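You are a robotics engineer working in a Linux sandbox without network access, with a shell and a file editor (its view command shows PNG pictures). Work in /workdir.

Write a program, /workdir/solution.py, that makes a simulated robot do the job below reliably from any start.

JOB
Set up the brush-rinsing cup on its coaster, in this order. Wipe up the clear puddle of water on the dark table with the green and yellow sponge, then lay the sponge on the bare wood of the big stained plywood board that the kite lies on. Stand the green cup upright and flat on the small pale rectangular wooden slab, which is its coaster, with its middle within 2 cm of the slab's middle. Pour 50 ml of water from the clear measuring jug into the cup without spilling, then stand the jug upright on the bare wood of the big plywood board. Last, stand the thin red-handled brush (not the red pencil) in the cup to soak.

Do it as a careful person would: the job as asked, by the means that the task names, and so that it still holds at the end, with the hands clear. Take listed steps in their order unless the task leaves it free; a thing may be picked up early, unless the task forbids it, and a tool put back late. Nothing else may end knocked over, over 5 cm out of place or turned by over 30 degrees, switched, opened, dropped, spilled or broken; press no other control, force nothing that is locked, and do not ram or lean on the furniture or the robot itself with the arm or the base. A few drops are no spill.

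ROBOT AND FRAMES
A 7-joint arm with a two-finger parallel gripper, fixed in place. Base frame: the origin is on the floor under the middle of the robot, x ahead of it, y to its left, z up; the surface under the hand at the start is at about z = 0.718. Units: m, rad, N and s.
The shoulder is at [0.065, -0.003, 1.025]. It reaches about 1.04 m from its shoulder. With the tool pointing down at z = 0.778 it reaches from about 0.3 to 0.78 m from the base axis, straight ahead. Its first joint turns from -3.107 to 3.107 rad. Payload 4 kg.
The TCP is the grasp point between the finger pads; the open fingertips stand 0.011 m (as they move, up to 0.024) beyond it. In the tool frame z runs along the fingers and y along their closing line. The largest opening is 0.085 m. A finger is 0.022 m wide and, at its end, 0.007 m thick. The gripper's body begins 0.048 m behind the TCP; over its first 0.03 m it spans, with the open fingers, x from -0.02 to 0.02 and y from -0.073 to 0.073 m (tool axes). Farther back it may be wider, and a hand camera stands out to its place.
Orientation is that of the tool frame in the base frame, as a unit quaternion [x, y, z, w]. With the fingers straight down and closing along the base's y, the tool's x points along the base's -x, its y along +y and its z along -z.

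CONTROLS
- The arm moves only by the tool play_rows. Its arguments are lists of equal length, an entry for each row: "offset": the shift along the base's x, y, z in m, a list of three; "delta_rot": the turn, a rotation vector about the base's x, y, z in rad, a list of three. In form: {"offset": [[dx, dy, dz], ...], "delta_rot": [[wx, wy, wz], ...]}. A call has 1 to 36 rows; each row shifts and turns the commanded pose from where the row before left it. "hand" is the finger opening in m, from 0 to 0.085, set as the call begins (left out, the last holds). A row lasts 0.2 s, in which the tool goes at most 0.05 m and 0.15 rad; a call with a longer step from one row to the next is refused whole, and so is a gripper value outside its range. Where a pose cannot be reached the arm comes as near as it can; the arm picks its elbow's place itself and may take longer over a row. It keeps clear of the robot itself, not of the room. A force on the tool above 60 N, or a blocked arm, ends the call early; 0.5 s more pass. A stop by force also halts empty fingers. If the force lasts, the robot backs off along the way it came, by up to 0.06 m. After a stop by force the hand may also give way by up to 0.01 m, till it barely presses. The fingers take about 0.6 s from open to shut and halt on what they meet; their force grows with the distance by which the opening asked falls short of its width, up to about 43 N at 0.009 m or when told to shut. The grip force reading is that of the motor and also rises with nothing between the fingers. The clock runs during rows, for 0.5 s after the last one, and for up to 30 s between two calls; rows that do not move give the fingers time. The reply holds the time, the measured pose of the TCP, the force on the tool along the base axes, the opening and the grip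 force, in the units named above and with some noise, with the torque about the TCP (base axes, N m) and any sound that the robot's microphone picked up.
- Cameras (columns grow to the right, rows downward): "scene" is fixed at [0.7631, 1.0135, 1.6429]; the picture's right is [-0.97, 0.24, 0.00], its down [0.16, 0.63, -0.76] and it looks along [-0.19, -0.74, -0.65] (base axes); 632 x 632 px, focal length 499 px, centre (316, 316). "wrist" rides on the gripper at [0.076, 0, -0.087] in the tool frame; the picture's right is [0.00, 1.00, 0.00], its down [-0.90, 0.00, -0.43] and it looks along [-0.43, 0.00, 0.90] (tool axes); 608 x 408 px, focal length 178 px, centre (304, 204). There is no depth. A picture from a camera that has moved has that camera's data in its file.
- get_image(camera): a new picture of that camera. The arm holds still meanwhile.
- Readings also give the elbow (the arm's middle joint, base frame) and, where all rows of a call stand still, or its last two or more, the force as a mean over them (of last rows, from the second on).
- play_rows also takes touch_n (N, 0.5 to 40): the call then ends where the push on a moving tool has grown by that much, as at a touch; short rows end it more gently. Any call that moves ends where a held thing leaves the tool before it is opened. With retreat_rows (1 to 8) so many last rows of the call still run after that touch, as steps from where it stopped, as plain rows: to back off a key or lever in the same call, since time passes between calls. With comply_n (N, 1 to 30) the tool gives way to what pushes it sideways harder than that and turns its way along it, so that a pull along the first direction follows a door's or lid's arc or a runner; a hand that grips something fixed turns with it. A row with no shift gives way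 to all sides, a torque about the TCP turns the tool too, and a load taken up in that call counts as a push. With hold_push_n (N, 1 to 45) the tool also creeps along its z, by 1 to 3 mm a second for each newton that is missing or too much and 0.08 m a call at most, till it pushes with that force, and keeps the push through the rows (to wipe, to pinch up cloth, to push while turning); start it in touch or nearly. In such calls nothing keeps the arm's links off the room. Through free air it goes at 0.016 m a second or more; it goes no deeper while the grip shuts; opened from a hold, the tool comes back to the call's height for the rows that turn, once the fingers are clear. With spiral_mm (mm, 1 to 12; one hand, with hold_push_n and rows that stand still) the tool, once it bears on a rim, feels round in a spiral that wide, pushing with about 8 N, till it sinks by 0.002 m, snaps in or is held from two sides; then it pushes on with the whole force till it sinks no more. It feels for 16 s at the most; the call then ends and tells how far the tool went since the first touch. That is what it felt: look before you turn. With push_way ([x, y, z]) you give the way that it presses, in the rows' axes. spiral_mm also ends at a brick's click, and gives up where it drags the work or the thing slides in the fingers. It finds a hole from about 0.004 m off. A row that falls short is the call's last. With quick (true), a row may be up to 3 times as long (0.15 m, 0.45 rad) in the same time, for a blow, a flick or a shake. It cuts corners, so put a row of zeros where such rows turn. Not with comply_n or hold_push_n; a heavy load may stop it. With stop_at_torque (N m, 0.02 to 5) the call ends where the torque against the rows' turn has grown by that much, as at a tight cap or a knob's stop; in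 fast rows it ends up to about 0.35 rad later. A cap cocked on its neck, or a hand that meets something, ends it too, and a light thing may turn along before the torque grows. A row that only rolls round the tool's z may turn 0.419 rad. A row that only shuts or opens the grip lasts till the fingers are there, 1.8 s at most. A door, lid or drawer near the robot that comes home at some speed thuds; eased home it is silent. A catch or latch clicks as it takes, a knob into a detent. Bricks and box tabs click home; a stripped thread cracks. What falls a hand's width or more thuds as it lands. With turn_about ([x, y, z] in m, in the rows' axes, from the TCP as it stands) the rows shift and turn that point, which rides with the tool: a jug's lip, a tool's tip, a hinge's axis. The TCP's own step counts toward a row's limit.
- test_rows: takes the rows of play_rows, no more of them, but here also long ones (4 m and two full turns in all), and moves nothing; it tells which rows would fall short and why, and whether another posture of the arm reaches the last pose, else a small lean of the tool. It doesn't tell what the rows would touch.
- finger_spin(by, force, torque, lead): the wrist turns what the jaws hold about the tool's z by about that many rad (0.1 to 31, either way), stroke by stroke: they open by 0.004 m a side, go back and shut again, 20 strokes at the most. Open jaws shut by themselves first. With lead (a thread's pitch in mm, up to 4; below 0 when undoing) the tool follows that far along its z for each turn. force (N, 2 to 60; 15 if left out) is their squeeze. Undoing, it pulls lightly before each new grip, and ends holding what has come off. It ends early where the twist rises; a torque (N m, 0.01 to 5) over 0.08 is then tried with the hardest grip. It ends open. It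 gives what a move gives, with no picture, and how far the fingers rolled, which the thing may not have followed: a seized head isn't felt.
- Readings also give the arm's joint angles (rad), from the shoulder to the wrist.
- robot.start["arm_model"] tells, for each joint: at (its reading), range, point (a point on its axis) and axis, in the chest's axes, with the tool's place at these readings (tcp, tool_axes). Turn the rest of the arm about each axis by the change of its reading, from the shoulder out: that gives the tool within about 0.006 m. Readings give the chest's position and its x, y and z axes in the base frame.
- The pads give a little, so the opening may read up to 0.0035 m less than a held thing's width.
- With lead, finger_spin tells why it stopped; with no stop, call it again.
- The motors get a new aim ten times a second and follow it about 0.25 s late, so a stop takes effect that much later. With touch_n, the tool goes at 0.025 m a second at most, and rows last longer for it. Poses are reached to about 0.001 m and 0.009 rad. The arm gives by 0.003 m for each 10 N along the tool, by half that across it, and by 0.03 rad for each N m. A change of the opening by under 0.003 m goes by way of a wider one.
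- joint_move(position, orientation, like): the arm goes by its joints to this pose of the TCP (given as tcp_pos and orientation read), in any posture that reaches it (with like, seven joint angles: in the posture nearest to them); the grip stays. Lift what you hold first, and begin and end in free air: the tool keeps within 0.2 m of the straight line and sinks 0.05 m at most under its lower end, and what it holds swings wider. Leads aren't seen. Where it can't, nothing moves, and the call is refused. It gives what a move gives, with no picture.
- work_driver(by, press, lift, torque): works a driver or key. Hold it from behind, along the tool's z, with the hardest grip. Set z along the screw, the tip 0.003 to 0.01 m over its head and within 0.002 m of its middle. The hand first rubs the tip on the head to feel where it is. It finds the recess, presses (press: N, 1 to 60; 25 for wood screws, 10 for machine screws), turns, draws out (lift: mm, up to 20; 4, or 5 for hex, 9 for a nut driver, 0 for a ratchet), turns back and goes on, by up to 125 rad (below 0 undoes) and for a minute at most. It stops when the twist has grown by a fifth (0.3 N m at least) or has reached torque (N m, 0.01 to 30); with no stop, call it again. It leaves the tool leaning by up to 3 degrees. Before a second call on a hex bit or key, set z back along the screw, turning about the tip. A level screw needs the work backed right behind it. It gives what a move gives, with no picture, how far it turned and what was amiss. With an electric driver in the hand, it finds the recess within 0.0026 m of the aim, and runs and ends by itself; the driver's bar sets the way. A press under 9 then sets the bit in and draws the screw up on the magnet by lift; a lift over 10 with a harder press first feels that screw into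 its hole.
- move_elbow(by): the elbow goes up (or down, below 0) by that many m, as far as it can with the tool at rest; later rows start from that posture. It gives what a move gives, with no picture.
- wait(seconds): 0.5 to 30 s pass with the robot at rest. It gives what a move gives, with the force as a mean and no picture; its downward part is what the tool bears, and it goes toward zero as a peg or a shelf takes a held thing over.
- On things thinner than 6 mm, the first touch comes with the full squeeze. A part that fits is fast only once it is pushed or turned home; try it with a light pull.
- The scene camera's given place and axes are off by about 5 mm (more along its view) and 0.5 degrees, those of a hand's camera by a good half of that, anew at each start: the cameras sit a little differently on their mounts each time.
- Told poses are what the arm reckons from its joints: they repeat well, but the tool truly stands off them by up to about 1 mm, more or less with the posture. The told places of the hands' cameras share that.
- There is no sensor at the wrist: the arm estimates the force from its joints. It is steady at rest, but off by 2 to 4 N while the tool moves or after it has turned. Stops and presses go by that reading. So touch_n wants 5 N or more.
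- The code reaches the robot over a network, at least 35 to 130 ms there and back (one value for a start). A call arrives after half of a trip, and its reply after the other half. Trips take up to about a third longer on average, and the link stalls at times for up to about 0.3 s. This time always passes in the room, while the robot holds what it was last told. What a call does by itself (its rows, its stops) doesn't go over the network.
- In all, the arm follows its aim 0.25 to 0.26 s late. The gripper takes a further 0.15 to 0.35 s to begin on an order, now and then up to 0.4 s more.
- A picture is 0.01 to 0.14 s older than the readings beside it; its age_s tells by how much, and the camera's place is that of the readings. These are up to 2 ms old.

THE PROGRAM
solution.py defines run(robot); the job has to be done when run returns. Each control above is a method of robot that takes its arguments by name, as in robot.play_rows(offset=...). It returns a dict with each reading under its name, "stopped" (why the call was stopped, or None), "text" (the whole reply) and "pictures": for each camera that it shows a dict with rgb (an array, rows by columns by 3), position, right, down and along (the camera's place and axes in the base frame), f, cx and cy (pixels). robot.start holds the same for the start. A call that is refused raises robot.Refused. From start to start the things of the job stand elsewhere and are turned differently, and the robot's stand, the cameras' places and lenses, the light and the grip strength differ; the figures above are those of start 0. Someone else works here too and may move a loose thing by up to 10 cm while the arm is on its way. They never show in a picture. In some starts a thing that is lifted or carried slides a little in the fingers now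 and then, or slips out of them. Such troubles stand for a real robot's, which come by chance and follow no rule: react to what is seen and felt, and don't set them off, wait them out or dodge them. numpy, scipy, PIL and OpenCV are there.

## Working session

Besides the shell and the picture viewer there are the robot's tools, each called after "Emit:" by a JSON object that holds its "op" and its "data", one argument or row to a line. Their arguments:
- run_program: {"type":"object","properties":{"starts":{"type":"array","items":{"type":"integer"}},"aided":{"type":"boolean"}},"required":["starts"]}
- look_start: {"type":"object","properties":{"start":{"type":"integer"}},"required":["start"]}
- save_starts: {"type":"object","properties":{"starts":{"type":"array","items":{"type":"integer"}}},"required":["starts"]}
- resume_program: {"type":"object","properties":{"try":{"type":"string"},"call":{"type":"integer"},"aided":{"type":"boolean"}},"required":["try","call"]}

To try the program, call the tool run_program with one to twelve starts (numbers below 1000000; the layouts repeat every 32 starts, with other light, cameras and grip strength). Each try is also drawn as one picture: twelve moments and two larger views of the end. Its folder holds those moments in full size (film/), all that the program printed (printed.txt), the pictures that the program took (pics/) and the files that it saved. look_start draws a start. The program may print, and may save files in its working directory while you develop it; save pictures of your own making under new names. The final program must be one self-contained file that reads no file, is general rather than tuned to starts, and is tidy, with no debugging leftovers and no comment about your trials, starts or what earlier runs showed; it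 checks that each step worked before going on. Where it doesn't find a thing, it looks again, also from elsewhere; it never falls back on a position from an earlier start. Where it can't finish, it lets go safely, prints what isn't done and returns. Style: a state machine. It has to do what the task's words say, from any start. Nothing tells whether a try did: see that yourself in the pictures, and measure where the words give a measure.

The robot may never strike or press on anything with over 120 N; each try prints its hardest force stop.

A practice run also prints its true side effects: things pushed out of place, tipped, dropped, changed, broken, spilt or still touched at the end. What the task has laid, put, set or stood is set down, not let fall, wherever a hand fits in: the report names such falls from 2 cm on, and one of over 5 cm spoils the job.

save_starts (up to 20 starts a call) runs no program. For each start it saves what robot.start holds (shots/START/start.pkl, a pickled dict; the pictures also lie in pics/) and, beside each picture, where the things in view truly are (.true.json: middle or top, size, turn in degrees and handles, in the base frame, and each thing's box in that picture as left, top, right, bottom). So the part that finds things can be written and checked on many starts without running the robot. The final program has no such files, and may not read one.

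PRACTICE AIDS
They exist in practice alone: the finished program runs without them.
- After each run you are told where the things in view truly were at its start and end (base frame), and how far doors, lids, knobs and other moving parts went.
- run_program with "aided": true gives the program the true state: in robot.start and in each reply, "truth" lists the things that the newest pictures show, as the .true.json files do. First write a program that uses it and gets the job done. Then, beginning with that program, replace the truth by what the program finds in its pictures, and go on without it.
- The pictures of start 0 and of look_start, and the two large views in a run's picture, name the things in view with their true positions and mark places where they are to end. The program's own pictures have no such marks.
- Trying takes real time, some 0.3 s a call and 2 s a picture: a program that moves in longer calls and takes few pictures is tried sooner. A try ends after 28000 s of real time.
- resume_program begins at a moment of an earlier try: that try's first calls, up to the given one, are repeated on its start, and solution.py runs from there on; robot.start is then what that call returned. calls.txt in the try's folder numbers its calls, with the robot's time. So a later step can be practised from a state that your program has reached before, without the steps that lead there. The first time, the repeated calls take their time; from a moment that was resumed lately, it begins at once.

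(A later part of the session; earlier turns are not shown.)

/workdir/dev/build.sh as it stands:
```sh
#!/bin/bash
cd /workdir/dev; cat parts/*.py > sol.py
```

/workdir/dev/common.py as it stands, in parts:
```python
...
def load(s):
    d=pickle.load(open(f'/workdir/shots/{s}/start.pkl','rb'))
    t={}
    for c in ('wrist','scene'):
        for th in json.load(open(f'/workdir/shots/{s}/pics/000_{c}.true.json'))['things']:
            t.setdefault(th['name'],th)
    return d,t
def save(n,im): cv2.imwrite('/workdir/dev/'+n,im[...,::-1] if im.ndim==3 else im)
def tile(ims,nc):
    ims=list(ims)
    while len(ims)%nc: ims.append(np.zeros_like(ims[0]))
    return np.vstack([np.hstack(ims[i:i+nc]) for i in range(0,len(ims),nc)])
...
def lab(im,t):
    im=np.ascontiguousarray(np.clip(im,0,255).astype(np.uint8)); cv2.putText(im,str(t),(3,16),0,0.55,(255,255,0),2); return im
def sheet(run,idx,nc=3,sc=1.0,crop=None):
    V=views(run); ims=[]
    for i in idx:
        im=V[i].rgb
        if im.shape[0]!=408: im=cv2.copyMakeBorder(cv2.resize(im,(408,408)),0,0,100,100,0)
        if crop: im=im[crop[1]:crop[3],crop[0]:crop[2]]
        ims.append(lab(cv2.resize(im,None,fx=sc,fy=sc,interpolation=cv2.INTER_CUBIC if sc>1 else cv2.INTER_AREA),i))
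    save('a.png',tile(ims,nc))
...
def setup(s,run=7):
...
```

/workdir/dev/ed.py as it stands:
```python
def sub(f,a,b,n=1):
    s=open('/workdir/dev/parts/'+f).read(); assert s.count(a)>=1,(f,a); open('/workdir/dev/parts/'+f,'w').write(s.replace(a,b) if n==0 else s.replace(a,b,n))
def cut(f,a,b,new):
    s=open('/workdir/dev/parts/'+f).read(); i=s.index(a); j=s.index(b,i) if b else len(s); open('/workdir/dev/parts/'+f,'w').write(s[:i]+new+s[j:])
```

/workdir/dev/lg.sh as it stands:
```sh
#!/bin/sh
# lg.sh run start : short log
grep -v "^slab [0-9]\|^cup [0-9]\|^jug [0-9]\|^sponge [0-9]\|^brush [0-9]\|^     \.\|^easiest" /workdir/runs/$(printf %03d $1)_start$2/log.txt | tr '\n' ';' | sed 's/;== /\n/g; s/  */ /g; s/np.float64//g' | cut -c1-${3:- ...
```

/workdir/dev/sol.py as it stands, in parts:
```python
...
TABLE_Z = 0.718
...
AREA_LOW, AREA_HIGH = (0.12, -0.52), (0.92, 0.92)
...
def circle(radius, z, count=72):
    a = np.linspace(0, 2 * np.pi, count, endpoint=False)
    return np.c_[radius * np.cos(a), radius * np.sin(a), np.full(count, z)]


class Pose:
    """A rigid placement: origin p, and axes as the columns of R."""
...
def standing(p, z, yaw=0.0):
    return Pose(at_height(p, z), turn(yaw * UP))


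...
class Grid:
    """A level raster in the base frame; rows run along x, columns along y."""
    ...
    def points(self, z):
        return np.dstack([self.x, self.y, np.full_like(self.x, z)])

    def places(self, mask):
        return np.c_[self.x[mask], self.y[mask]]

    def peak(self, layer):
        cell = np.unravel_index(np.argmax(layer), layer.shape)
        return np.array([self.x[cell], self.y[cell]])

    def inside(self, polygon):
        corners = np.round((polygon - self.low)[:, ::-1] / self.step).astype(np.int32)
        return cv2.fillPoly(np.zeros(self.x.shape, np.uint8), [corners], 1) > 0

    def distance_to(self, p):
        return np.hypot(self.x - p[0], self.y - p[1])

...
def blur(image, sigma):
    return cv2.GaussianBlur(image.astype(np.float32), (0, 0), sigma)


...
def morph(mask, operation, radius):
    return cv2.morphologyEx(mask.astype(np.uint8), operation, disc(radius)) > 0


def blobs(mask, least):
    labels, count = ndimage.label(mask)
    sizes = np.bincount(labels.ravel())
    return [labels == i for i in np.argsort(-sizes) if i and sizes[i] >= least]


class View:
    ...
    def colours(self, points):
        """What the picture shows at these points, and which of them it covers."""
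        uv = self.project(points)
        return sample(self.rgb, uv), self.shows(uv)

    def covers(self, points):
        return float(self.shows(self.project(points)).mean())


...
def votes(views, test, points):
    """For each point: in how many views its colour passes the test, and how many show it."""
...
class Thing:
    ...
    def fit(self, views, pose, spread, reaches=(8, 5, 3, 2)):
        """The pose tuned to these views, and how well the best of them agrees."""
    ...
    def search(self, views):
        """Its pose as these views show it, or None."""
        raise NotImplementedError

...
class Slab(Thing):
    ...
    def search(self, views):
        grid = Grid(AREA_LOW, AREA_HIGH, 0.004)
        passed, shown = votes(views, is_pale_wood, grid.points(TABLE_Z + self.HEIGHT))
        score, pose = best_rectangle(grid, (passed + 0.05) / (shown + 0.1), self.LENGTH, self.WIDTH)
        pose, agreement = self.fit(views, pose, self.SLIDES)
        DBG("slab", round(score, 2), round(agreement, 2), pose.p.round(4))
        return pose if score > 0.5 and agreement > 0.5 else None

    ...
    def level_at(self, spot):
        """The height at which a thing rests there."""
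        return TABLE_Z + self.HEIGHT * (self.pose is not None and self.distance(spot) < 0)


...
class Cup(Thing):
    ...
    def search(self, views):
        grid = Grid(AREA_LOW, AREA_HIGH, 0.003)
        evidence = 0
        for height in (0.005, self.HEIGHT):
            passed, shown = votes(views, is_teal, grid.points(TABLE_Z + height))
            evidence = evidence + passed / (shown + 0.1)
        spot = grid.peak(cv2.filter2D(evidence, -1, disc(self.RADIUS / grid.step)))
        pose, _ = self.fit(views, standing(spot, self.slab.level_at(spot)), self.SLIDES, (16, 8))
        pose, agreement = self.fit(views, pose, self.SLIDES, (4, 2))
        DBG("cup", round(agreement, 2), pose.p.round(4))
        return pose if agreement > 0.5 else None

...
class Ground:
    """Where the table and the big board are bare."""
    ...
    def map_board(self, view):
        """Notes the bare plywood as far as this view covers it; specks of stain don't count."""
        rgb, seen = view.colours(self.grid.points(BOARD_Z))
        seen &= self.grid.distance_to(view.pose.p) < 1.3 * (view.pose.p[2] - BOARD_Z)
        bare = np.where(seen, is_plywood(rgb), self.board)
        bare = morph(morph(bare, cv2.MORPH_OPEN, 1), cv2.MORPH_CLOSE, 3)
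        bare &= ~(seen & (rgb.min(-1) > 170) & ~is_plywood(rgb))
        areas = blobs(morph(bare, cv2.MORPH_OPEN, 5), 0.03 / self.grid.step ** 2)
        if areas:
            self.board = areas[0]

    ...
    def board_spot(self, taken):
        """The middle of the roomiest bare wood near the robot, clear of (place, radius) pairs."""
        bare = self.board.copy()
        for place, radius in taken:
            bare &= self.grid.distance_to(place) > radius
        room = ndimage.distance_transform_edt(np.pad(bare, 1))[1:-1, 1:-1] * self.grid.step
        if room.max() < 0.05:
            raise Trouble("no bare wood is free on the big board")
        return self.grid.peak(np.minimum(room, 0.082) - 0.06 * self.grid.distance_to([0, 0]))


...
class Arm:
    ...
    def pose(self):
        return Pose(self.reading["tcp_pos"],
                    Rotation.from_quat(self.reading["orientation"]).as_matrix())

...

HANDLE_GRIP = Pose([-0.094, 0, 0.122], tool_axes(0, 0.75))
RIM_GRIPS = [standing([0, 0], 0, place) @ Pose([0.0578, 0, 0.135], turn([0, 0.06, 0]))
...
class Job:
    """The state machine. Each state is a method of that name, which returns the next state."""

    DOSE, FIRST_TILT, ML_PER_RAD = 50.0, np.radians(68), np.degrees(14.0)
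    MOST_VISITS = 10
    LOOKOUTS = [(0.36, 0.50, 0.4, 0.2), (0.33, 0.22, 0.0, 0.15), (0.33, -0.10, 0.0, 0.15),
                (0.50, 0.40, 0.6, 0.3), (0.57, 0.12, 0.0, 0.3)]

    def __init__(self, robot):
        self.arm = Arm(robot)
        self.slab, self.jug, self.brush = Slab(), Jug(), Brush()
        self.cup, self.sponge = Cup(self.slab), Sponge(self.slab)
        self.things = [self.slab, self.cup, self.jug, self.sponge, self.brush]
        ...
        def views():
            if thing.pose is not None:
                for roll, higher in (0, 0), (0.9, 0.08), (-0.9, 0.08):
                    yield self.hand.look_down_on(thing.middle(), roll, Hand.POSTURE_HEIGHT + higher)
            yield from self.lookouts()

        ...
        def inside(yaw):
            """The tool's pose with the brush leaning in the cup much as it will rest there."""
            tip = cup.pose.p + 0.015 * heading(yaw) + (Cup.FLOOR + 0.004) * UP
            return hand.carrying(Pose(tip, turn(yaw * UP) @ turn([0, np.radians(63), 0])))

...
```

View /workdir/start0/pics/000_scene.png

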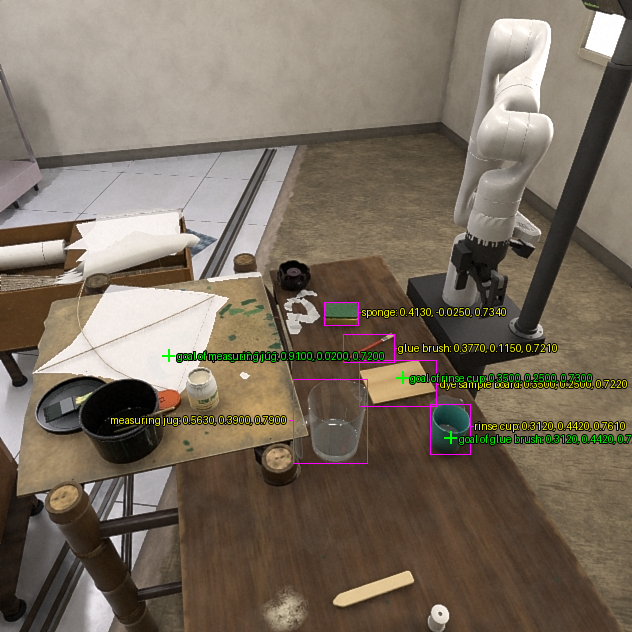

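```bash
cd /workdir/dev && ./lg.sh 9 3 1800 | head -14; python3 -c "
from common import *
sheet(9,[30,36,38,48],2,1.0)"
```

```text
== SURVEY 0.0; pic 0; pic 1; pic 2; pic 3; pic 4; pic 5; pic 6; pic 7;mount [ 2.73 -3.32 6.87 5.64 -0.3 0.86] [0.48 0.66 0.98 1. 0.78 1. 0.57 0.47 0.67 0.72 1. 0.98 1. 0.96; 0.67];puddle 1420 [0.25750282 0.30769577]
TAKE_SPONGE 39.4; pic 8; pic 9; pic 10
WIPE 57.1; pic 11; pic 12;water [(5447, [0.258, 0.308])];strokes 1.42 0 7 0.0112;touch 0.001
WIPE 84.4; pic 13; pic 14;water []
LAY_SPONGE 88.6; pic 15;touch 0.0012; pic 16
TAKE_CUP 111.0; pic 17; pic 18; pic 19; pic 20; pic 21; pic 22
STAND_CUP 134.3; pic 23;slab unmoved 0.0 0.0;touch 0.0002; pic 24;cup off centre 0.00023117893180641202
TAKE_JUG 147.0; pic 25; pic 26; pic 27;jug in hand 0.96 [ 0.0018 -0.0002 0.0011] [ 0.1 -9.97 -0.24]
POUR 162.3;pouring 100.0 -1; pic 28;jug in hand 0.94 [0.0006 0.0001 0.0006] [ 0.14 -4.74 -0.07]; pic 29;jug in hand 0.86 [-0.0001 0.0002 -0.0006] [ 0.1 -0.91 0.19]; pic 30;jug in hand 0.78 [-0.001 -0.0005 0.0024] [-0.17 0.66 -0.02];cup off centre 0.0006519156370969731;level [[0.8828, 0.0237], [0.9572, 0.0237], [0.9628, 0.0237]];CONTENT 65.8 missing 50.0 after None; pic 31;jug in hand 0.87 [ 0.0014 0.0001 -0.0029] [ 0.03 -0.9 0.15];cup under the lip 0.83 [-0.0003 -0.0013 0. ]; pic 32;jug in hand 0.81 [-0.0008 -0.0003 0.0021] [-0.15 0.61 0.03];cup off centre 0.0006346957063578163;level [[0.8805, 0.0241], [0.9592, 0.0241], [0.9607, 0.0241]];CONTENT 67.0 missing 48.8 after 68.0; pic 33;jug in hand 0.9 [ 0.001 0.0001 -0.0021] [ 0. -0.69 0.02];cup under the lip 0.83 [-0.0006 -0.0011 0. ]; pic 34;jug in hand 0.79 [-0.0011 -0.0003 0.0025] [-0.14 0.75 -0.04];cup off centre 0.0007895945654437;level [[0.9181, 0.0278], [0.9212, 0.0279], [0.9983, 0.0278]];CONTENT 79.6 missing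 36.2 after 70.14; pic 35;jug in hand 0.88 [ 0.0011 -0.0001 -0.0025] [-0.04 -0.75 0.18];cup under the lip 0.78 [-0.0004 -0.0016 0. ]; pic 36;jug in hand 0.85 [-0.0008 0.0001 0.0019] [-0.03 0.61 -0.15];cup off centre 0.0007201553624910984;level [[0.9164, 0.0356], [0.9235, 0.0356], [0.9963, 0.0356]];CONTENT 106.5 missing 9.3 after 72.29; pic 37;jug in hand 0.87 [ 0.0008 -0.0001 -0.0019] [-0.01 -0.58 0.11];cup under the lip 0.83 [-0.0002 -0.0013 0. ]; pic 38;jug in hand 0.78 [-0.0012 -0. 0.0028] [-0.03 0.85 -0.16];PRINT Could not pour 50 ml into the cup: the cup is not where it was
RECOVER 277.8
PUT_BACK 279.1; pic 39;jug in hand 0.83 [ 0.0013 0.0002 -0.002 ] [ 0.15 -1.06 -0.04]; pic 40;jug in hand 0.84 [-0.0001 0.0002 0.0002] [ 0.06 0.06 -0.13];touch 0.0001; pic 41; pic 42
TAKE_JUG 305.6; pic 43; pic 44; pic 45;jug in hand 0.94 [ 0.0004 0.0008 -0.0006] [ 0.08 -1.07 -0.32]
POUR 319.3;pouring 90.0 -1; pic 46;jug in hand 0.94 [ 0.0004 -0. 0.0002] [ 0.43 -3.22 -0.25]; pic 47;jug in hand 0.93 [-0.0005 0.0001 0.0007] [ 0.16 -0.31 -0.07]; pic 48;jug in hand 0.88 [-0. 0.0002 -0.0002] [-0.03 -0.04 -0.14];PRINT Could not pour 50 ml into the cup: the cup is not where it was
RECOVER 332.3
```

View /workdir/dev/a.png

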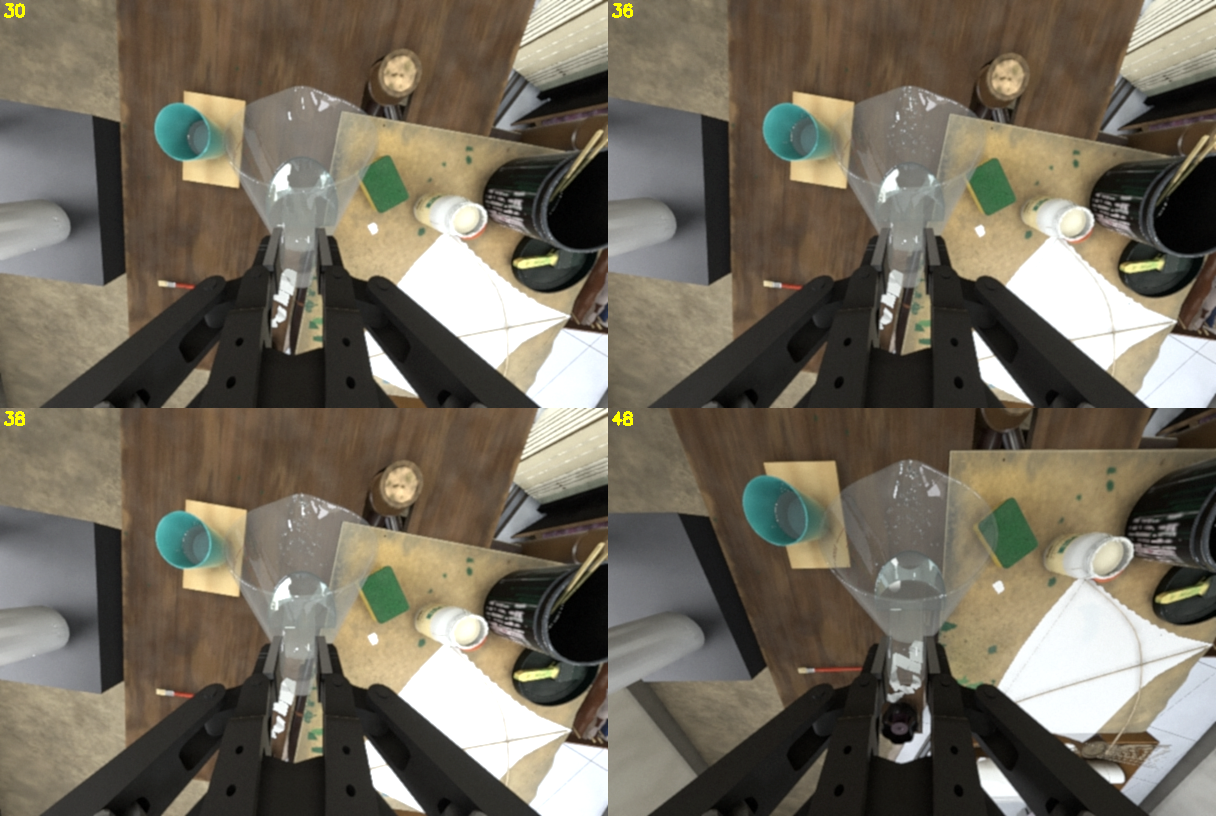

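```bash
cd /workdir/dev && python3 - <<'E'
from ed import *
cut('30_things.py','''        grid = Grid(AREA_LOW, AREA_HIGH, 0.003)
        evidence = 0
        for height in (0.005, self.HEIGHT):''','''        pose, _ = self.fit(views, standing(spot''','''        """At the rim's height, its mouth is the widest round within the teal."""
        grid = Grid(AREA_LOW, AREA_HIGH, 0.003)
        passed, shown = votes(views, is_teal, grid.points(TABLE_Z + self.HEIGHT + 0.004))
        patches = blobs(morph(passed > 0.5 * shown, cv2.MORPH_CLOSE, 2), 100)
        if not patches:
            return None
        teal = grid.inside(cv2.convexHull(grid.places(patches[0]).astype(np.float32))[:, 0])
        spot = grid.peak(blur(ndimage.distance_transform_edt(teal), 1.0))
''')
E
sh build.sh; cat > t1.py <<'E'
from common import *
import sol,time
sol.DBG=lambda *a:0
V=views(9); d,t=load(3)
print({k:v for k,v in t['rinse cup'].items() if k!='box'}, t['dye sample board'])
slab=sol.Slab(); slab.pose=slab.search(V[:8]); cup=sol.Cup(slab)
for i,v in enumerate(V[:52]):
    tp=np.array(t['rinse cup'].get('middle',t['rinse cup'].get('centre'))) if i<23 else slab.pose.p
    tr=sol.standing(tp,slab.level_at(tp))
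    p=cup.search([v]); print(i,round(v.covers(tr(cup.shape)),2),None if p is None else np.round((p.p-tr.p)[:2]*1000,1).tolist(),end='; ')
E
python3 t1.py
```

```text
{'name': 'rinse cup', 'centre': [0.32, 0.4, 0.761], 'size': [0.078, 0.076, 0.085], 'yaw': -90.0, 'tilt': 0, 'foot_top_z': [0.718, 0.803]} {'name': 'dye sample board', 'centre': [0.368, 0.205, 0.722], 'size': [0.11, 0.16, 0.009], 'yaw': -179.0, 'tilt': 0, 'foot_top_z': [0.718, 0.727], 'box': [235, 193, 292, 227]}
0 0.85 [-1.4, 0.8]; 1 1.0 [-1.6, 0.3]; 2 1.0 [-1.4, 0.0]; 3 0.56 [-1.2, 0.8]; 4 0.0 None; 5 1.0 [-1.1, -0.1]; 6 1.0 [-1.3, -0.1]; 7 0.83 [-1.1, -0.3]; 8 0.93 [-1.6, -0.0]; 9 0.6 None; 10 0.47 None; 11 0.4 None; 12 0.26 None; 13 0.14 None; 14 0.34 None; 15 0.0 None; 16 0.23 None; 17 1.0 [-1.2, -0.5]; 18 1.0 [-1.4, 0.2]; 19 1.0 [-0.9, 1.0]; 20 1.0 [-1.5, 0.0]; 21 0.99 [-0.6, 1.1]; 22 0.79 None; 23 0.77 None; 24 1.0 [0.1, -0.4]; 25 0.57 [-0.2, -1.1]; 26 0.03 None; 27 0.0 None; 28 1.0 [-1.3, 1.9]; 29 1.0 [-0.2, 0.8]; 30 1.0 [0.1, 0.4]; 31 1.0 [-0.1, -0.9]; 32 1.0 [0.2, 0.4]; 33 1.0 [-0.3, -0.6]; 34 1.0 [0.1, 0.6]; 35 1.0 [-0.3, -1.0]; 36 1.0 [-0.0, 0.5]; 37 1.0 [-0.2, -0.8]; 38 1.0 [0.1, 0.1]; 39 0.0 None; 40 0.0 None; 41 1.0 [0.3, -0.7]; 42 1.0 [-0.1, -0.4]; 43 0.14 None; 44 0.02 None; 45 0.0 None; 46 1.0 [-0.8, 1.8]; 47 1.0 [0.5, 0.4]; 48 1.0 [0.7, -0.2]; 49 0.0 None; 50 0.0 None; 51 1.0 [0.1, -0.7]; 
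```

```bash
cd /workdir/dev && python3 -c "
from common import *
sheet(9,[9,19,22,26,27,28],2,1.0)"
```

```text
(no output)
```

View /workdir/dev/a.png

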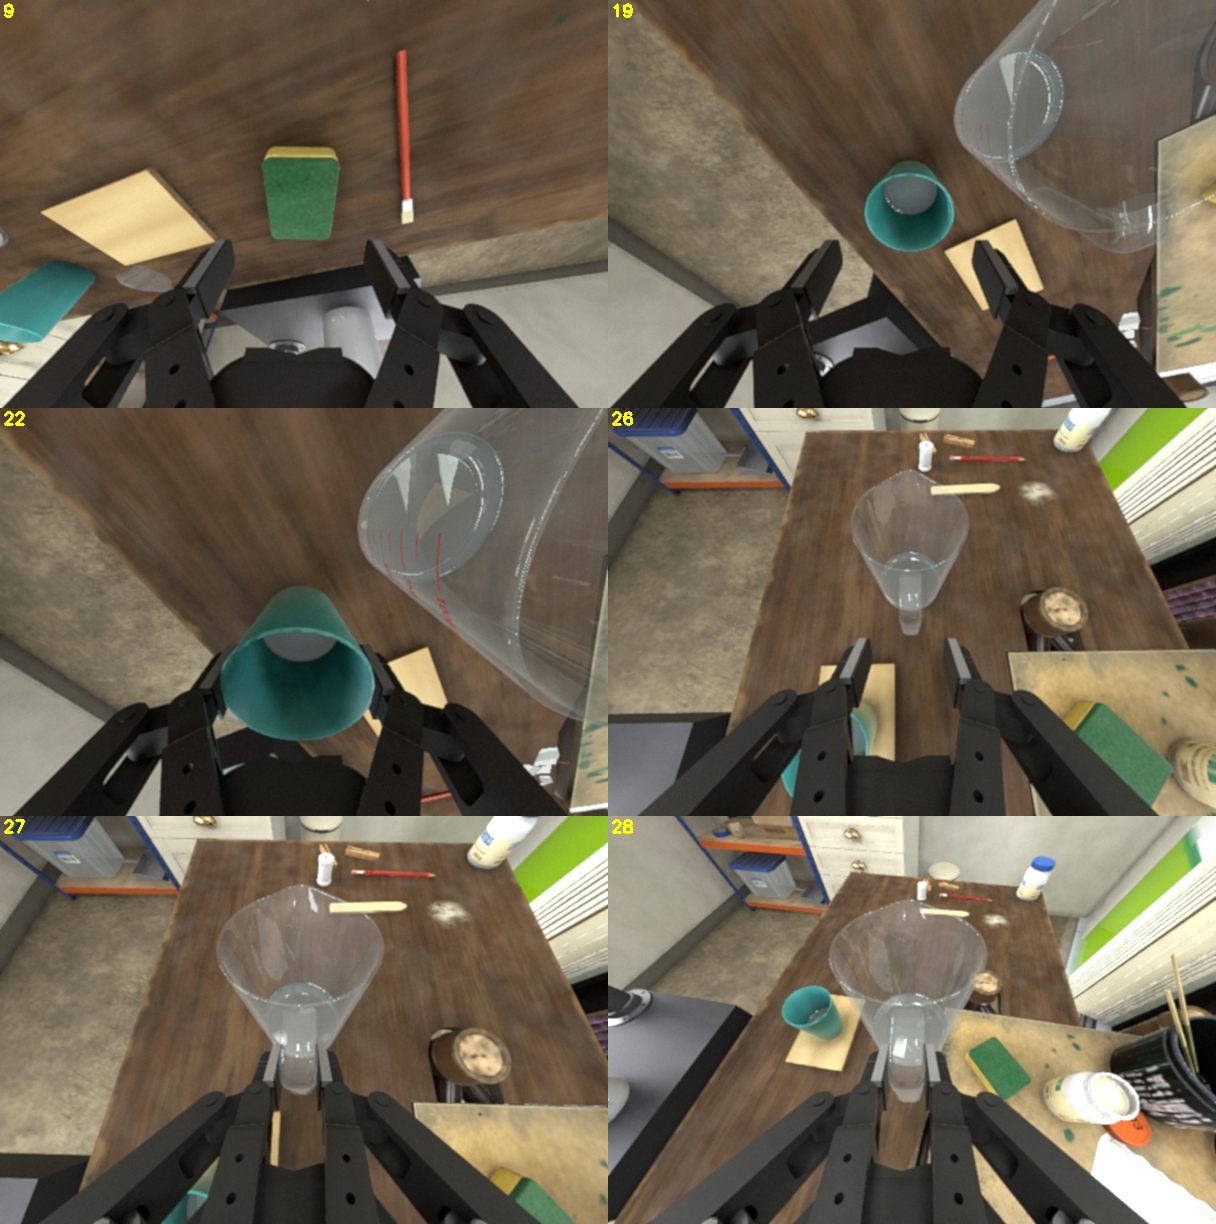

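```bash
cd /workdir/dev && cat > t2.py <<'E'
from common import *
import sol
from scipy import ndimage
sol.DBG=lambda *a:0
ims=[]
for s in (3,0,13):
    V,t,slab,cup=setup(s)
    g=sol.Ground()
    for v in V: g.map_board(v)
    best=max(V,key=lambda v:v.pose.p[0])
    rgb=best.colours(g.grid.points(sol.BOARD_Z))[0]
    im=np.clip(rgb,0,255).astype(np.uint8); e=g.board&~ndimage.binary_erosion(g.board); im[e]=(255,0,0)
    im=cv2.resize(im,None,fx=3,fy=3,interpolation=cv2.INTER_NEAREST)
    room=ndimage.distance_transform_edt(np.pad(g.board,1))[1:-1,1:-1]*g.grid.step
    a=g.board_spot([]); b=g.board_spot([(a,0.1)]); c=g.grid.peak(room)
    for p,col,r in((a,(0,0,255),.052),(b,(0,255,0),.05),(c,(255,255,0),room.max())):
        q=((p-g.grid.low)/g.grid.step*3)[::-1].astype(int); cv2.circle(im,tuple(q.tolist()),int(r/.001),col,1)
    print(s,a,b,c,room.max(),[k for k in t])
    ims.append(im[420:,100:1100])
save('a.png',np.vstack(ims))
E
python3 t2.py
```

```text
3 [0.702 0.179] [0.69  0.008] [0.717 0.203] 0.0966074531286277 ['sponge', 'plywood work board', 'rinse cup', 'dye sample board', 'measuring jug', 'glue brush']
0 [ 0.693 -0.004] [0.699 0.23 ] [0.717 0.251] 0.0966074531286277 ['sponge', 'plywood work board', 'rinse cup', 'dye sample board', 'measuring jug', 'glue brush']
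13 [0.702 0.23 ] [0.699 0.056] [0.72  0.254] 0.0966074531286277 ['sponge', 'plywood work board', 'rinse cup', 'dye sample board', 'measuring jug', 'glue brush']
```

View /workdir/dev/a.png

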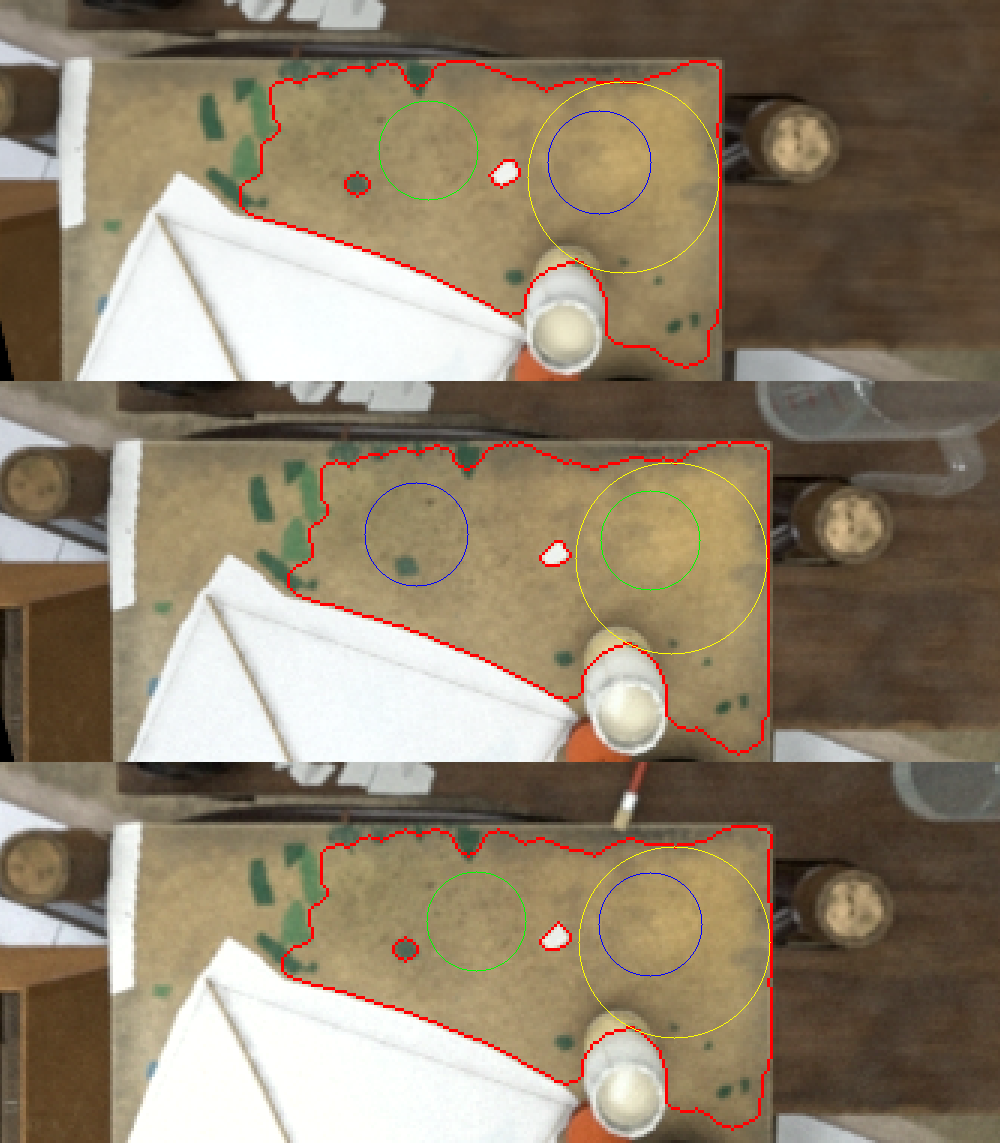

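```bash
cd /workdir/dev && python3 - <<'E'
from ed import *
sub('30_things.py','''        return self.grid.peak(np.minimum(room, 0.082) - 0.06 * self.grid.distance_to([0, 0]))
''','''        reach = self.grid.distance_to([0, 0])
        roomiest = self.grid.peak(room - 0.03 * reach)
        return self.grid.peak(np.minimum(room, 0.08) - 0.06 * reach
                              - (self.grid.distance_to(roomiest) > 0.02))
''')
sub('30_things.py','cv2.MORPH_OPEN, 1), cv2.MORPH_CLOSE, 3)','cv2.MORPH_OPEN, 1), cv2.MORPH_CLOSE, 2)')
sub('60_job.py','Pose([-0.094, 0, 0.122]','Pose([-0.087, 0, 0.133]')
sub('60_job.py','MOST_VISITS = 10','MOST_VISITS = 6')
E
sh build.sh; python3 t2.py | cut -c1-70; cp sol.py ../solution.py
```

```text
3 [0.699 0.197] [0.744 0.011] [0.708 0.212] 0.0872066511224918 ['spong
0 [0.699 0.239] [0.747 0.062] [0.714 0.251] 0.09604686356149272 ['spon
13 [0.702 0.245] [0.702 0.059] [0.708 0.263] 0.08746427842267951 ['spo
```

Emit:
{"op": "run_program", "data": {
  "starts": [3,5,20,0]
}}

```text
start 3: the program ran to its end; ended at 371 s after 181 calls; force stops 0; side effects: none; picture: runs/010_start3/film.png
truly, at the start (base frame, m): sponge middle [0.35, -0.009, 0.734]; plywood work board top [0.91, -0.03, 0.72], turned -90.0 degrees; rinse cup middle [0.32, 0.4, 0.761], turned -90.0 degrees; dye sample board middle [0.368, 0.205, 0.722], turned -179.0 degrees; measuring jug middle [0.448, 0.407, 0.79], turned -90.0 degrees; glue brush middle [0.35, -0.116, 0.721], turned -178.0 degrees
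truly, at the end (base frame, m): sponge middle [0.744, 0.01, 0.736]; plywood work board top [0.91, -0.03, 0.72], turned -90.0 degrees; rinse cup middle [0.368, 0.204, 0.77], turned -89.0 degrees; dye sample board middle [0.368, 0.205, 0.722], turned -179.0 degrees; measuring jug middle [0.689, 0.178, 0.792], turned -130.0 degrees; glue brush middle [0.35, -0.116, 0.721], turned -178.0 degrees; glue jar middle [0.818, 0.146, 0.766], turned -58.0 degrees; paper scrap middle [0.713, 0.083, 0.721], its own corners [[0.7, 0.087, 0.72], [0.715, 0.07, 0.72], [0.724, 0.076, 0.72], [0.712, 0.097, 0.72]], 100% lying open; glue jar cap middle [0.903, 0.127, 0.727], turned -90.0 degrees; paper offcut middle [0.552, -0.07, 0.719], its own corners [[0.532, -0.057, 0.723], [0.535, -0.094, 0.719], [0.567, -0.105, 0.718], [0.568, -0.046, 0.718]], 100% lying open; stirring stick middle [0.957, 0.227, 0.798], turned 150.0 degrees; stirring stick middle [0.958, 0.254, 0.81], turned 147.0 degrees; kite sail middle [0.958, -0.153, 0.72], its own corners [[0.869, 0.1, 0.72], [0.712, -0.245, 0.72], [1.063, -0.409, 0.715], [1.232, -0.056, 0.721]], 100% lying open; paper offcut middle [0.522, -0.103, 0.719], its own corners [[0.5, -0.073, 0.718], [0.469, -0.096, 0.718], [0.558, -0.136, 0.718], [0.555, -0.103, 0.718]], 100% lying open; dye pail middle [0.986, 0.206, 0.772], turned -76.0 degrees; paper offcut middle [0.547, -0.164, 0.72], its own corners [[0.542, -0.139, 0.718], [0.533, -0.18, 0.718], [0.558, -0.173, 0.72], [0.559, -0.153, 0.718]], 100% lying open
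Poured 54 ml.
Could not bring the jug's handle round: the hand can't get at the jug
Could not take the jug: a place to look from is out of reach
Could not take the jug: a place to look from is out of reach
Could not take the jug: a place to look from is out of reach
Could not take the jug: a place to look from is out of reach
Not done: stand the jug on the board; stand the brush in the cup

start 5: the program ran to its end; ended at 394 s after 189 calls; force stops 0; side effects: none; picture: runs/010_start5/film.png
truly, at the start (base frame, m): sponge middle [0.342, 0.035, 0.734]; plywood work board top [0.91, 0.07, 0.72], turned -90.0 degrees; rinse cup middle [0.326, 0.498, 0.761], turned -82.0 degrees; dye sample board middle [0.348, 0.291, 0.722], turned 27.0 degrees; measuring jug middle [0.561, 0.381, 0.792], turned 59.0 degrees; glue brush middle [0.527, 0.174, 0.721], turned 47.0 degrees; paper offcut middle [0.49, -0.037, 0.72], its own corners [[0.468, 0.002, 0.718], [0.478, -0.05, 0.722], [0.507, -0.08, 0.718], [0.499, 0.024, 0.718]], 100% lying open; paper offcut middle [0.522, -0.003, 0.719], its own corners [[0.5, 0.027, 0.718], [0.469, 0.004, 0.718], [0.558, -0.036, 0.718], [0.555, -0.003, 0.718]], 100% lying open
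truly, at the end (base frame, m): sponge middle [0.697, 0.107, 0.736]; plywood work board top [0.91, 0.07, 0.72], turned -90.0 degrees; rinse cup middle [0.348, 0.291, 0.77], turned -82.0 degrees; dye sample board middle [0.348, 0.291, 0.722], turned 27.0 degrees; measuring jug middle [0.682, 0.277, 0.792], turned -122.0 degrees; glue brush middle [0.527, 0.174, 0.721], turned 47.0 degrees
Poured 49 ml.
Could not take the jug: a place to look from is out of reach
Could not take the jug: a place to look from is out of reach
Could not take the jug: a place to look from is out of reach
Could not take the jug: a place to look from is out of reach
Not done: stand the jug on the board; stand the brush in the cup

start 20: the program ran to its end; ended at 443 s after 210 calls; force stops 0; side effects: none; picture: runs/010_start20/film.png
truly, at the start (base frame, m): sponge middle [0.378, 0.076, 0.734]; plywood work board top [0.91, -0.03, 0.72], turned -90.0 degrees; rinse cup middle [0.32, 0.4, 0.761], turned -90.0 degrees; dye sample board middle [0.35, 0.2, 0.722], turned -90.0 degrees; measuring jug middle [0.386, 0.568, 0.79], turned 81.0 degrees; glue brush middle [0.553, 0.228, 0.721], turned -106.0 degrees; paper offcut middle [0.552, -0.07, 0.719], its own corners [[0.532, -0.057, 0.723], [0.535, -0.094, 0.719], [0.567, -0.105, 0.718], [0.568, -0.046, 0.718]], 100% lying open; paper offcut middle [0.522, -0.103, 0.719], its own corners [[0.5, -0.073, 0.718], [0.469, -0.096, 0.718], [0.558, -0.136, 0.718], [0.555, -0.103, 0.718]], 100% lying open; paper offcut middle [0.49, -0.137, 0.72], its own corners [[0.468, -0.098, 0.718], [0.478, -0.15, 0.722], [0.507, -0.18, 0.718], [0.499, -0.076, 0.718]], 100% lying open; paper offcut middle [0.547, -0.164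, 0.72], its own corners [[0.542, -0.139, 0.718], [0.533, -0.18, 0.718], [0.558, -0.173, 0.72], [0.559, -0.153, 0.718]], 100% lying open; paper offcut middle [0.523, -0.185, 0.72], its own corners [[0.502, -0.177, 0.719], [0.507, -0.187, 0.719], [0.545, -0.2, 0.718], [0.531, -0.178, 0.718]], 100% lying open; paper offcut middle [0.485, -0.208, 0.72], its own corners [[0.449, -0.194, 0.718], [0.46, -0.22, 0.718], [0.494, -0.223, 0.721], [0.518, -0.195, 0.718]], 100% lying open; paper scrap middle [0.713, 0.083, 0.721], its own corners [[0.7, 0.087, 0.72], [0.715, 0.07, 0.72], [0.724, 0.076, 0.72], [0.712, 0.097, 0.72]], 100% lying open; line spool middle [0.505, -0.278, 0.738], turned -70.0 degrees
truly, at the end (base frame, m): sponge middle [0.698, 0.004, 0.736]; plywood work board top [0.91, -0.03, 0.72], turned -90.0 degrees; rinse cup middle [0.35, 0.199, 0.77], turned -91.0 degrees; dye sample board middle [0.35, 0.2, 0.722], turned -90.0 degrees; measuring jug middle [0.684, 0.193, 0.792], turned 162.0 degrees; glue brush middle [0.553, 0.228, 0.721], turned -106.0 degrees; glue jar middle [0.818, 0.146, 0.766], turned -58.0 degrees; paper scrap middle [0.713, 0.083, 0.721], its own corners [[0.7, 0.087, 0.72], [0.715, 0.07, 0.72], [0.724, 0.076, 0.72], [0.712, 0.097, 0.72]], 100% lying open; glue jar cap middle [0.903, 0.127, 0.727], turned -90.0 degrees; stirring stick middle [0.957, 0.227, 0.798], turned 150.0 degrees; stirring stick middle [0.958, 0.254, 0.81], turned 147.0 degrees; dye pail middle [0.986, 0.206, 0.772], turned -76.0 degrees; paper offcut middle [0.552, -0.07, 0.719], its own corners [[0.532, -0.057, 0.723], [0.535, -0.094, 0.719], [0.567, -0.105, 0.718], [0.568, -0.046, 0.718]], 100% lying open; paper offcut middle [0.522, -0.103, 0.719],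 its own corners [[0.5, -0.073, 0.718], [0.469, -0.096, 0.718], [0.558, -0.136, 0.718], [0.555, -0.103, 0.718]], 100% lying open; paper offcut middle [0.547, -0.164, 0.72], its own corners [[0.542, -0.139, 0.718], [0.533, -0.18, 0.718], [0.558, -0.173, 0.72], [0.559, -0.153, 0.718]], 100% lying open; paper offcut middle [0.49, -0.137, 0.72], its own corners [[0.468, -0.098, 0.718], [0.478, -0.15, 0.722], [0.507, -0.18, 0.718], [0.499, -0.076, 0.718]], 100% lying open
Poured 48 ml.
Could not take the jug: the jug is not to be found
Could not take the jug: it found no way there; nothing moved
Could not take the jug: the hand can't get at the jug
Could not take the jug: a place to look from is out of reach
Not done: stand the jug on the board; stand the brush in the cup

start 0: the program ran to its end; ended at 418 s after 211 calls; force stops 0; side effects: none; picture: runs/010_start0/film.png
truly, at the start (base frame, m): sponge middle [0.413, -0.025, 0.734]; plywood work board top [0.91, 0.02, 0.72], turned -90.0 degrees; rinse cup middle [0.312, 0.442, 0.761], turned -170.0 degrees; dye sample board middle [0.35, 0.25, 0.722], turned -90.0 degrees; measuring jug middle [0.563, 0.39, 0.79], turned 20.0 degrees; glue brush middle [0.377, 0.115, 0.721], turned -158.0 degrees
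truly, at the end (base frame, m): sponge middle [0.699, 0.056, 0.736]; plywood work board top [0.91, 0.02, 0.72], turned -90.0 degrees; rinse cup middle [0.351, 0.251, 0.77], turned -170.0 degrees; dye sample board middle [0.35, 0.25, 0.722], turned -90.0 degrees; measuring jug middle [0.69, 0.235, 0.792], turned -125.0 degrees; glue brush middle [0.377, 0.115, 0.721], turned -158.0 degrees; glue jar middle [0.818, 0.196, 0.766], turned -58.0 degrees; stirring stick middle [0.958, 0.304, 0.81], turned 147.0 degrees; stirring stick middle [0.957, 0.277, 0.798], turned 150.0 degrees; paper scrap middle [0.713, 0.133, 0.721], its own corners [[0.7, 0.138, 0.72], [0.715, 0.12, 0.72], [0.724, 0.126, 0.72], [0.712, 0.147, 0.72]], 100% lying open; glue jar cap middle [0.903, 0.177, 0.727], turned -90.0 degrees; dye pail middle [0.986, 0.256, 0.772], turned -76.0 degrees; paper offcut middle [0.552, -0.02, 0.719], its own corners [[0.532, -0.007, 0.723], [0.535, -0.044, 0.719], [0.567, -0.055, 0.718], [0.568, 0.005, 0.718]], 100% lying open
The sponge is no longer where it was.
The sponge is no longer where it was.
The sponge is no longer where it was.
The sponge is no longer where it was.
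The cup is no longer where it was.
The cup is no longer where it was.
The sponge is no longer where it was.
The sponge is no longer where it was.
Poured 51 ml.
Could not take the jug: the hand can't get at the jug
Could not take the jug: a place to look from is out of reach
Could not take the jug: a place to look from is out of reach
Could not take the jug: a place to look from is out of reach
Could not let go safely: there is no free way up
Not done: stand the jug on the board; stand the brush in the cup
```

```bash
cd /workdir/dev; for s in 3 5 20 0; do echo "--- $s"; ./lg.sh 10 $s 3000 | grep -A0 "^STAND_JUG\|^TURN_JUG" | cut -c1-250; grep -h "CONTENT\|jug in hand" ../runs/010_start$s/log.txt | sed 's/jug in hand/J/; s/\[[^]]*\] \[ *[-0-9.]* *\([-0-9.]*\).*/\1/' | tr '\n' ';'; echo; done; ./lg.sh 10 0 900 | head -9
```

```text
--- 3
STAND_JUG 284.4; pic 38;touch -0.0002; pic 39;jug stands 0.3472222222222222 0.068893105
--
TURN_JUG 334.8; pic 48; pic 49; pic 50; pic 51;PRINT Could not bring the jug's handle round: the hand can't get at the jug
J 0.88 -0.92;J 0.9 -0.13;J 0.85 0.39;J 0.72 0.21;CONTENT 66.4 missing 50.0 after None;J 0.82 -1.1;J 0.73 1.03;CONTENT 67.0 missing 49.4 after 68.0;J 0.78 -0.62;J 0.72 0.6;CONTENT 83.8 missing 32.6 after 70.14;J 0.79 -0.6;J 0.77 0.53;CONTENT 111.9 missing 4.5 after 72.29;J 0.8 -0.57;J 0.74 0.57;CONTENT 120.4 missing -4.0 after 72.61;J 0.87 -0.33;
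--- 5
TURN_JUG 143.5; pic 24; pic 25; pic 26; pic 27; pic 28;touch 0.0006
--
STAND_JUG 326.7; pic 44;touch 0.0013; pic 45;jug stands 0.3611111111111111 0.05812802
J 0.98 -1.07;J 0.92 0.37;J 0.91 -0.25;J 0.9 0.35;CONTENT 62.7 missing 50.0 after None;J 0.92 -1.1;J 0.89 1.3;CONTENT 62.4 missing 50.3 after 68.0;J 0.88 -1.2;J 0.85 1.2;CONTENT 77.9 missing 34.9 after 70.14;J 0.92 -1.17;J 0.88 1.06;CONTENT 99.1 missing 13.7 after 72.29;J 0.89 -1.01;J 0.88 0.99;CONTENT 111.9 missing 0.8 after 73.26;J 0.96 -0.3;
--- 20
TURN_JUG 147.1; pic 24;touch 0.0003
--
STAND_JUG 311.9; pic 40;touch -0.0001; pic 41;jug stands 0.4166666666666667 0.07071365
J 0.93 -0.25;J 0.95 -0.02;J 0.89 0.26;J 0.91 0.38;CONTENT 66.7 missing 50.0 after None;J 0.87 -0.67;J 0.88 0.73;CONTENT 67.1 missing 49.6 after 68.0;J 0.83 -0.5;J 0.88 0.6;CONTENT 89.1 missing 27.6 after 70.14;J 0.88 -1.49;J 0.89 0.81;CONTENT 105.5 missing 11.2 after 72.12;J 0.86 -0.84;J 0.9 0.75;CONTENT 115.1 missing 1.6 after 72.92;J 0.96 -0.6;
--- 0
TURN_JUG 200.7; pic 35;touch 0.0002
--
STAND_JUG 362.7; pic 51;touch -0.0002; pic 52;jug stands 0.2361111111111111 0.056192793
J 0.89 -0.45;J 0.92 -3.21;J 0.92 -0.02;J 0.85 -0.05;CONTENT 65.7 missing 50.0 after None;J 0.88 -1.13;J 0.92 1.22;CONTENT 65.7 missing 50.0 after 68.0;J 0.87 -1.16;J 0.83 1.21;CONTENT 76.3 missing 39.5 after 70.14;J 0.84 -1.18;J 0.82 1.32;CONTENT 99.8 missing 16.0 after 72.29;J 0.89 -1.23;J 0.87 2.12;CONTENT 117.1 missing -1.4 after 73.43;J 0.96 -0.19;
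== SURVEY 0.0; pic 0; pic 1; pic 2; pic 3; pic 4; pic 5; pic 6; pic 7;mount [ 3.02 0.44 3.22 -4.12 -1.67 1.55] [0.36 1. 0.99 1. 0.7 0.83 0.8 0.8 1. 0.99 1. 0.98 0.69];puddle 1408 [0.25889347 0.35725142]
TAKE_SPONGE 36.3; pic 8; pic 9; pic 10
WIPE 53.9; pic 11; pic 12;water [(5394, [0.259, 0.358])];strokes 1.32 30 3 0.0072;touch -0.0015
WIPE 81.4; pic 13; pic 14;water [(87, [0.215, 0.331]), (15, [0.218, 0.31])];strokes 1.44 30 1 0.012;touch 0.0012
WIPE 99.7; pic 15; pic 16;water [(14, [0.244, 0.404])]
LAY_SPONGE 103.6; pic 17;touch 0.0013; pic 18
TAKE_CUP 122.3; pic 19;PRINT The sponge is no longer where it was.; pic 20;PRINT The sponge is no longer where it was.; pic 21; pic 22
STAND_CUP 140.6; pic 23;slab unmoved 0.0 0.0;touch 0.0002; pic 24;PRINT The sponge is no longer where it was.;cup off centre 0.5624122941295512
TAKE_CUP 153.6; pic 25;PRINT The sponge is no longer where it was.; pic 26;PRINT The cup is no longer where it was.; pic 27;PRINT The cup is no longer where it was.; pic 28; pic 29
```

View /workdir/runs/010_start0/film.png

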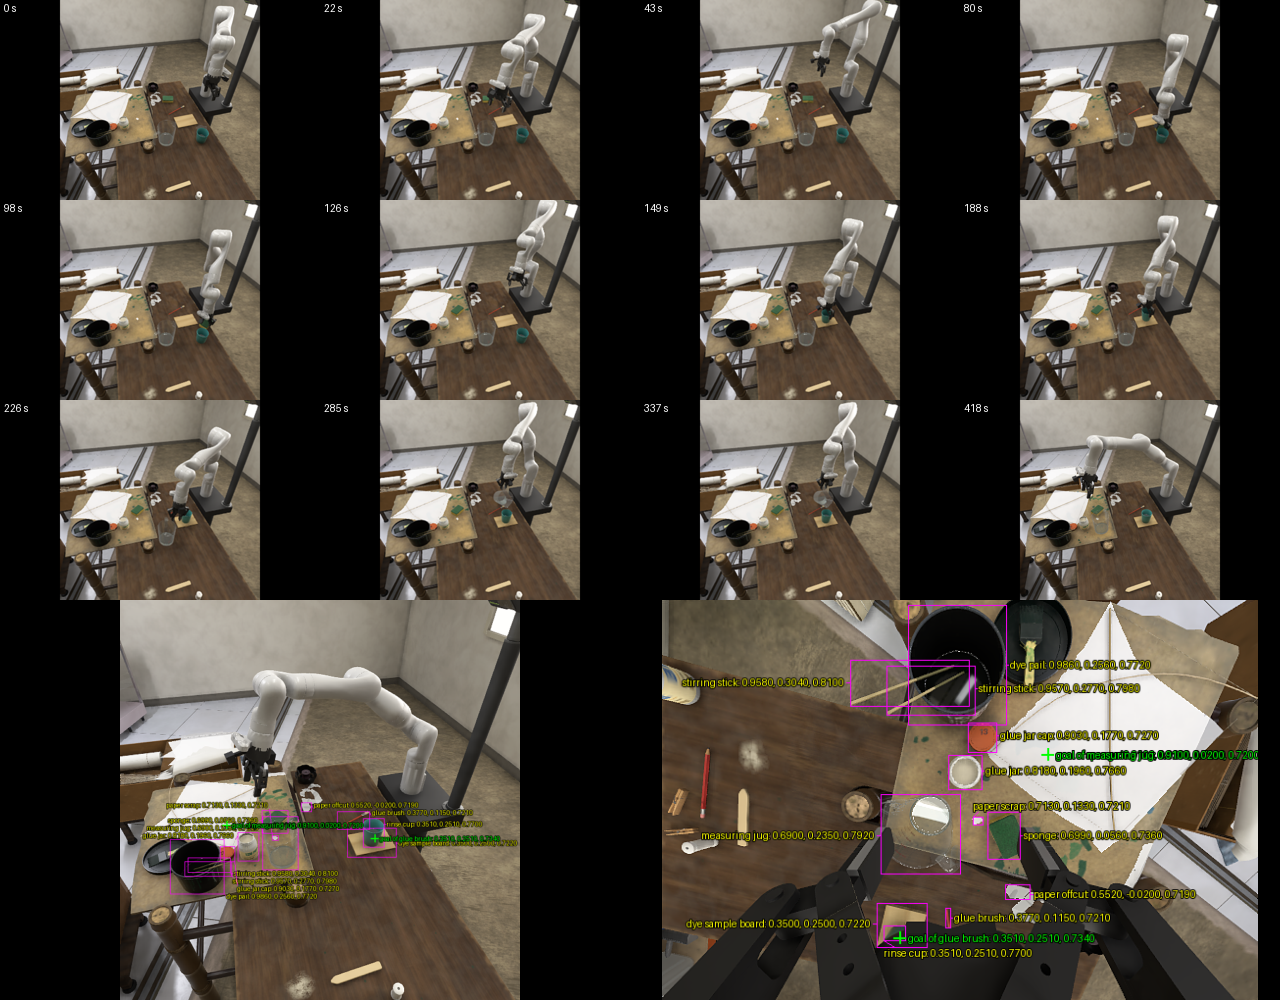

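```bash
cd /workdir/dev && grep -v "^     \." ../runs/010_start0/log.txt | sed -n '/pic 18/,/pic 28/p' | tr '\n' ';' | cut -c1-2500; python3 -c "
from common import *
a=views((10,0)); b=views((10,3)); c=views((10,5)); d=views((10,20))
save('a.png',tile([lab(a[19].rgb,19),lab(a[24].rgb,24),lab(a[52].rgb,52),lab(b[39].rgb,'b39'),lab(c[45].rgb,'c45'),lab(d[40].rgb,'d40')],2))"
```

```text
   pic 18;jug 0.0097 0.88 [0.5498 0.3837 0.718 ] -159.4;sponge 0.86 0.81 [0.6982 0.056  0.718 ];sponge 0.86 0.81 [0.6982 0.056  0.718 ];== TAKE_CUP 122.3;   pic 19;slab 0.81 0.99 [0.3495 0.249  0.718 ];cup 0.98 [0.3117 0.4405 0.718 ];sponge 0.66 0.5 [0.6784 0.0568 0.718 ];PRINT The sponge is no longer where it was.;slab 0.81 0.99 [0.3495 0.249  0.718 ];   pic 20;slab 0.77 0.95 [0.3493 0.2475 0.718 ];cup 1.0 [0.3115 0.4411 0.718 ];jug 0.0054 0.35 [0.1544 0.2263 0.718 ] 51.6;sponge 0.64 0.77 [0.6999 0.0521 0.718 ];PRINT The sponge is no longer where it was.;cup 1.0 [0.3115 0.4411 0.718 ];easiest 0.03;   pic 21;cup 0.96 [0.3118 0.4416 0.718 ];easiest 0.0;   pic 22;== STAND_CUP 140.6;easiest 0.0;   pic 23;slab unmoved 0.0 0.0;touch 0.0002;   pic 24;slab 0.57 0.54 [ 0.6539 -0.2223  0.718 ];cup 0.79 [0.3488 0.2502 0.727 ];sponge 0.63 0.5 [0.6787 0.0572 0.718 ];PRINT The sponge is no longer where it was.;cup 0.79 [0.3488 0.2502 0.727 ];slab 0.57 0.54 [ 0.6539 -0.2223  0.718 ];cup off centre 0.5624122941295512;== TAKE_CUP 153.6;   pic 25;slab 0.48 0.09 [ 0.7007 -0.2216  0.718 ];jug 0.0041 0.51 [0.549  0.3818 0.718 ] -27.9;sponge 0.74 0.9 [0.6989 0.0564 0.718 ];PRINT The sponge is no longer where it was.;slab 0.48 0.09 [ 0.7007 -0.2216  0.718 ];   pic 26;slab 0.57 0.81 [0.3476 0.2576 0.718 ];cup 0.83 [0.3441 0.2615 0.718 ];PRINT The cup is no longer where it was.;sponge 0.64 0.74 [0.7001 0.0569 0.718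 ];slab 0.58 0.82 [0.3476 0.2576 0.718 ];   pic 27;slab 0.58 0.3 [ 0.654  -0.2022  0.718 ];cup 0.84 [0.3491 0.2496 0.727 ];PRINT The cup is no longer where it was.;sponge 0.62 0.81 [0.7018 0.0554 0.718 ];cup 0.84 [0.3491 0.2496 0.727 ];easiest 0.02;   pic 28;
```

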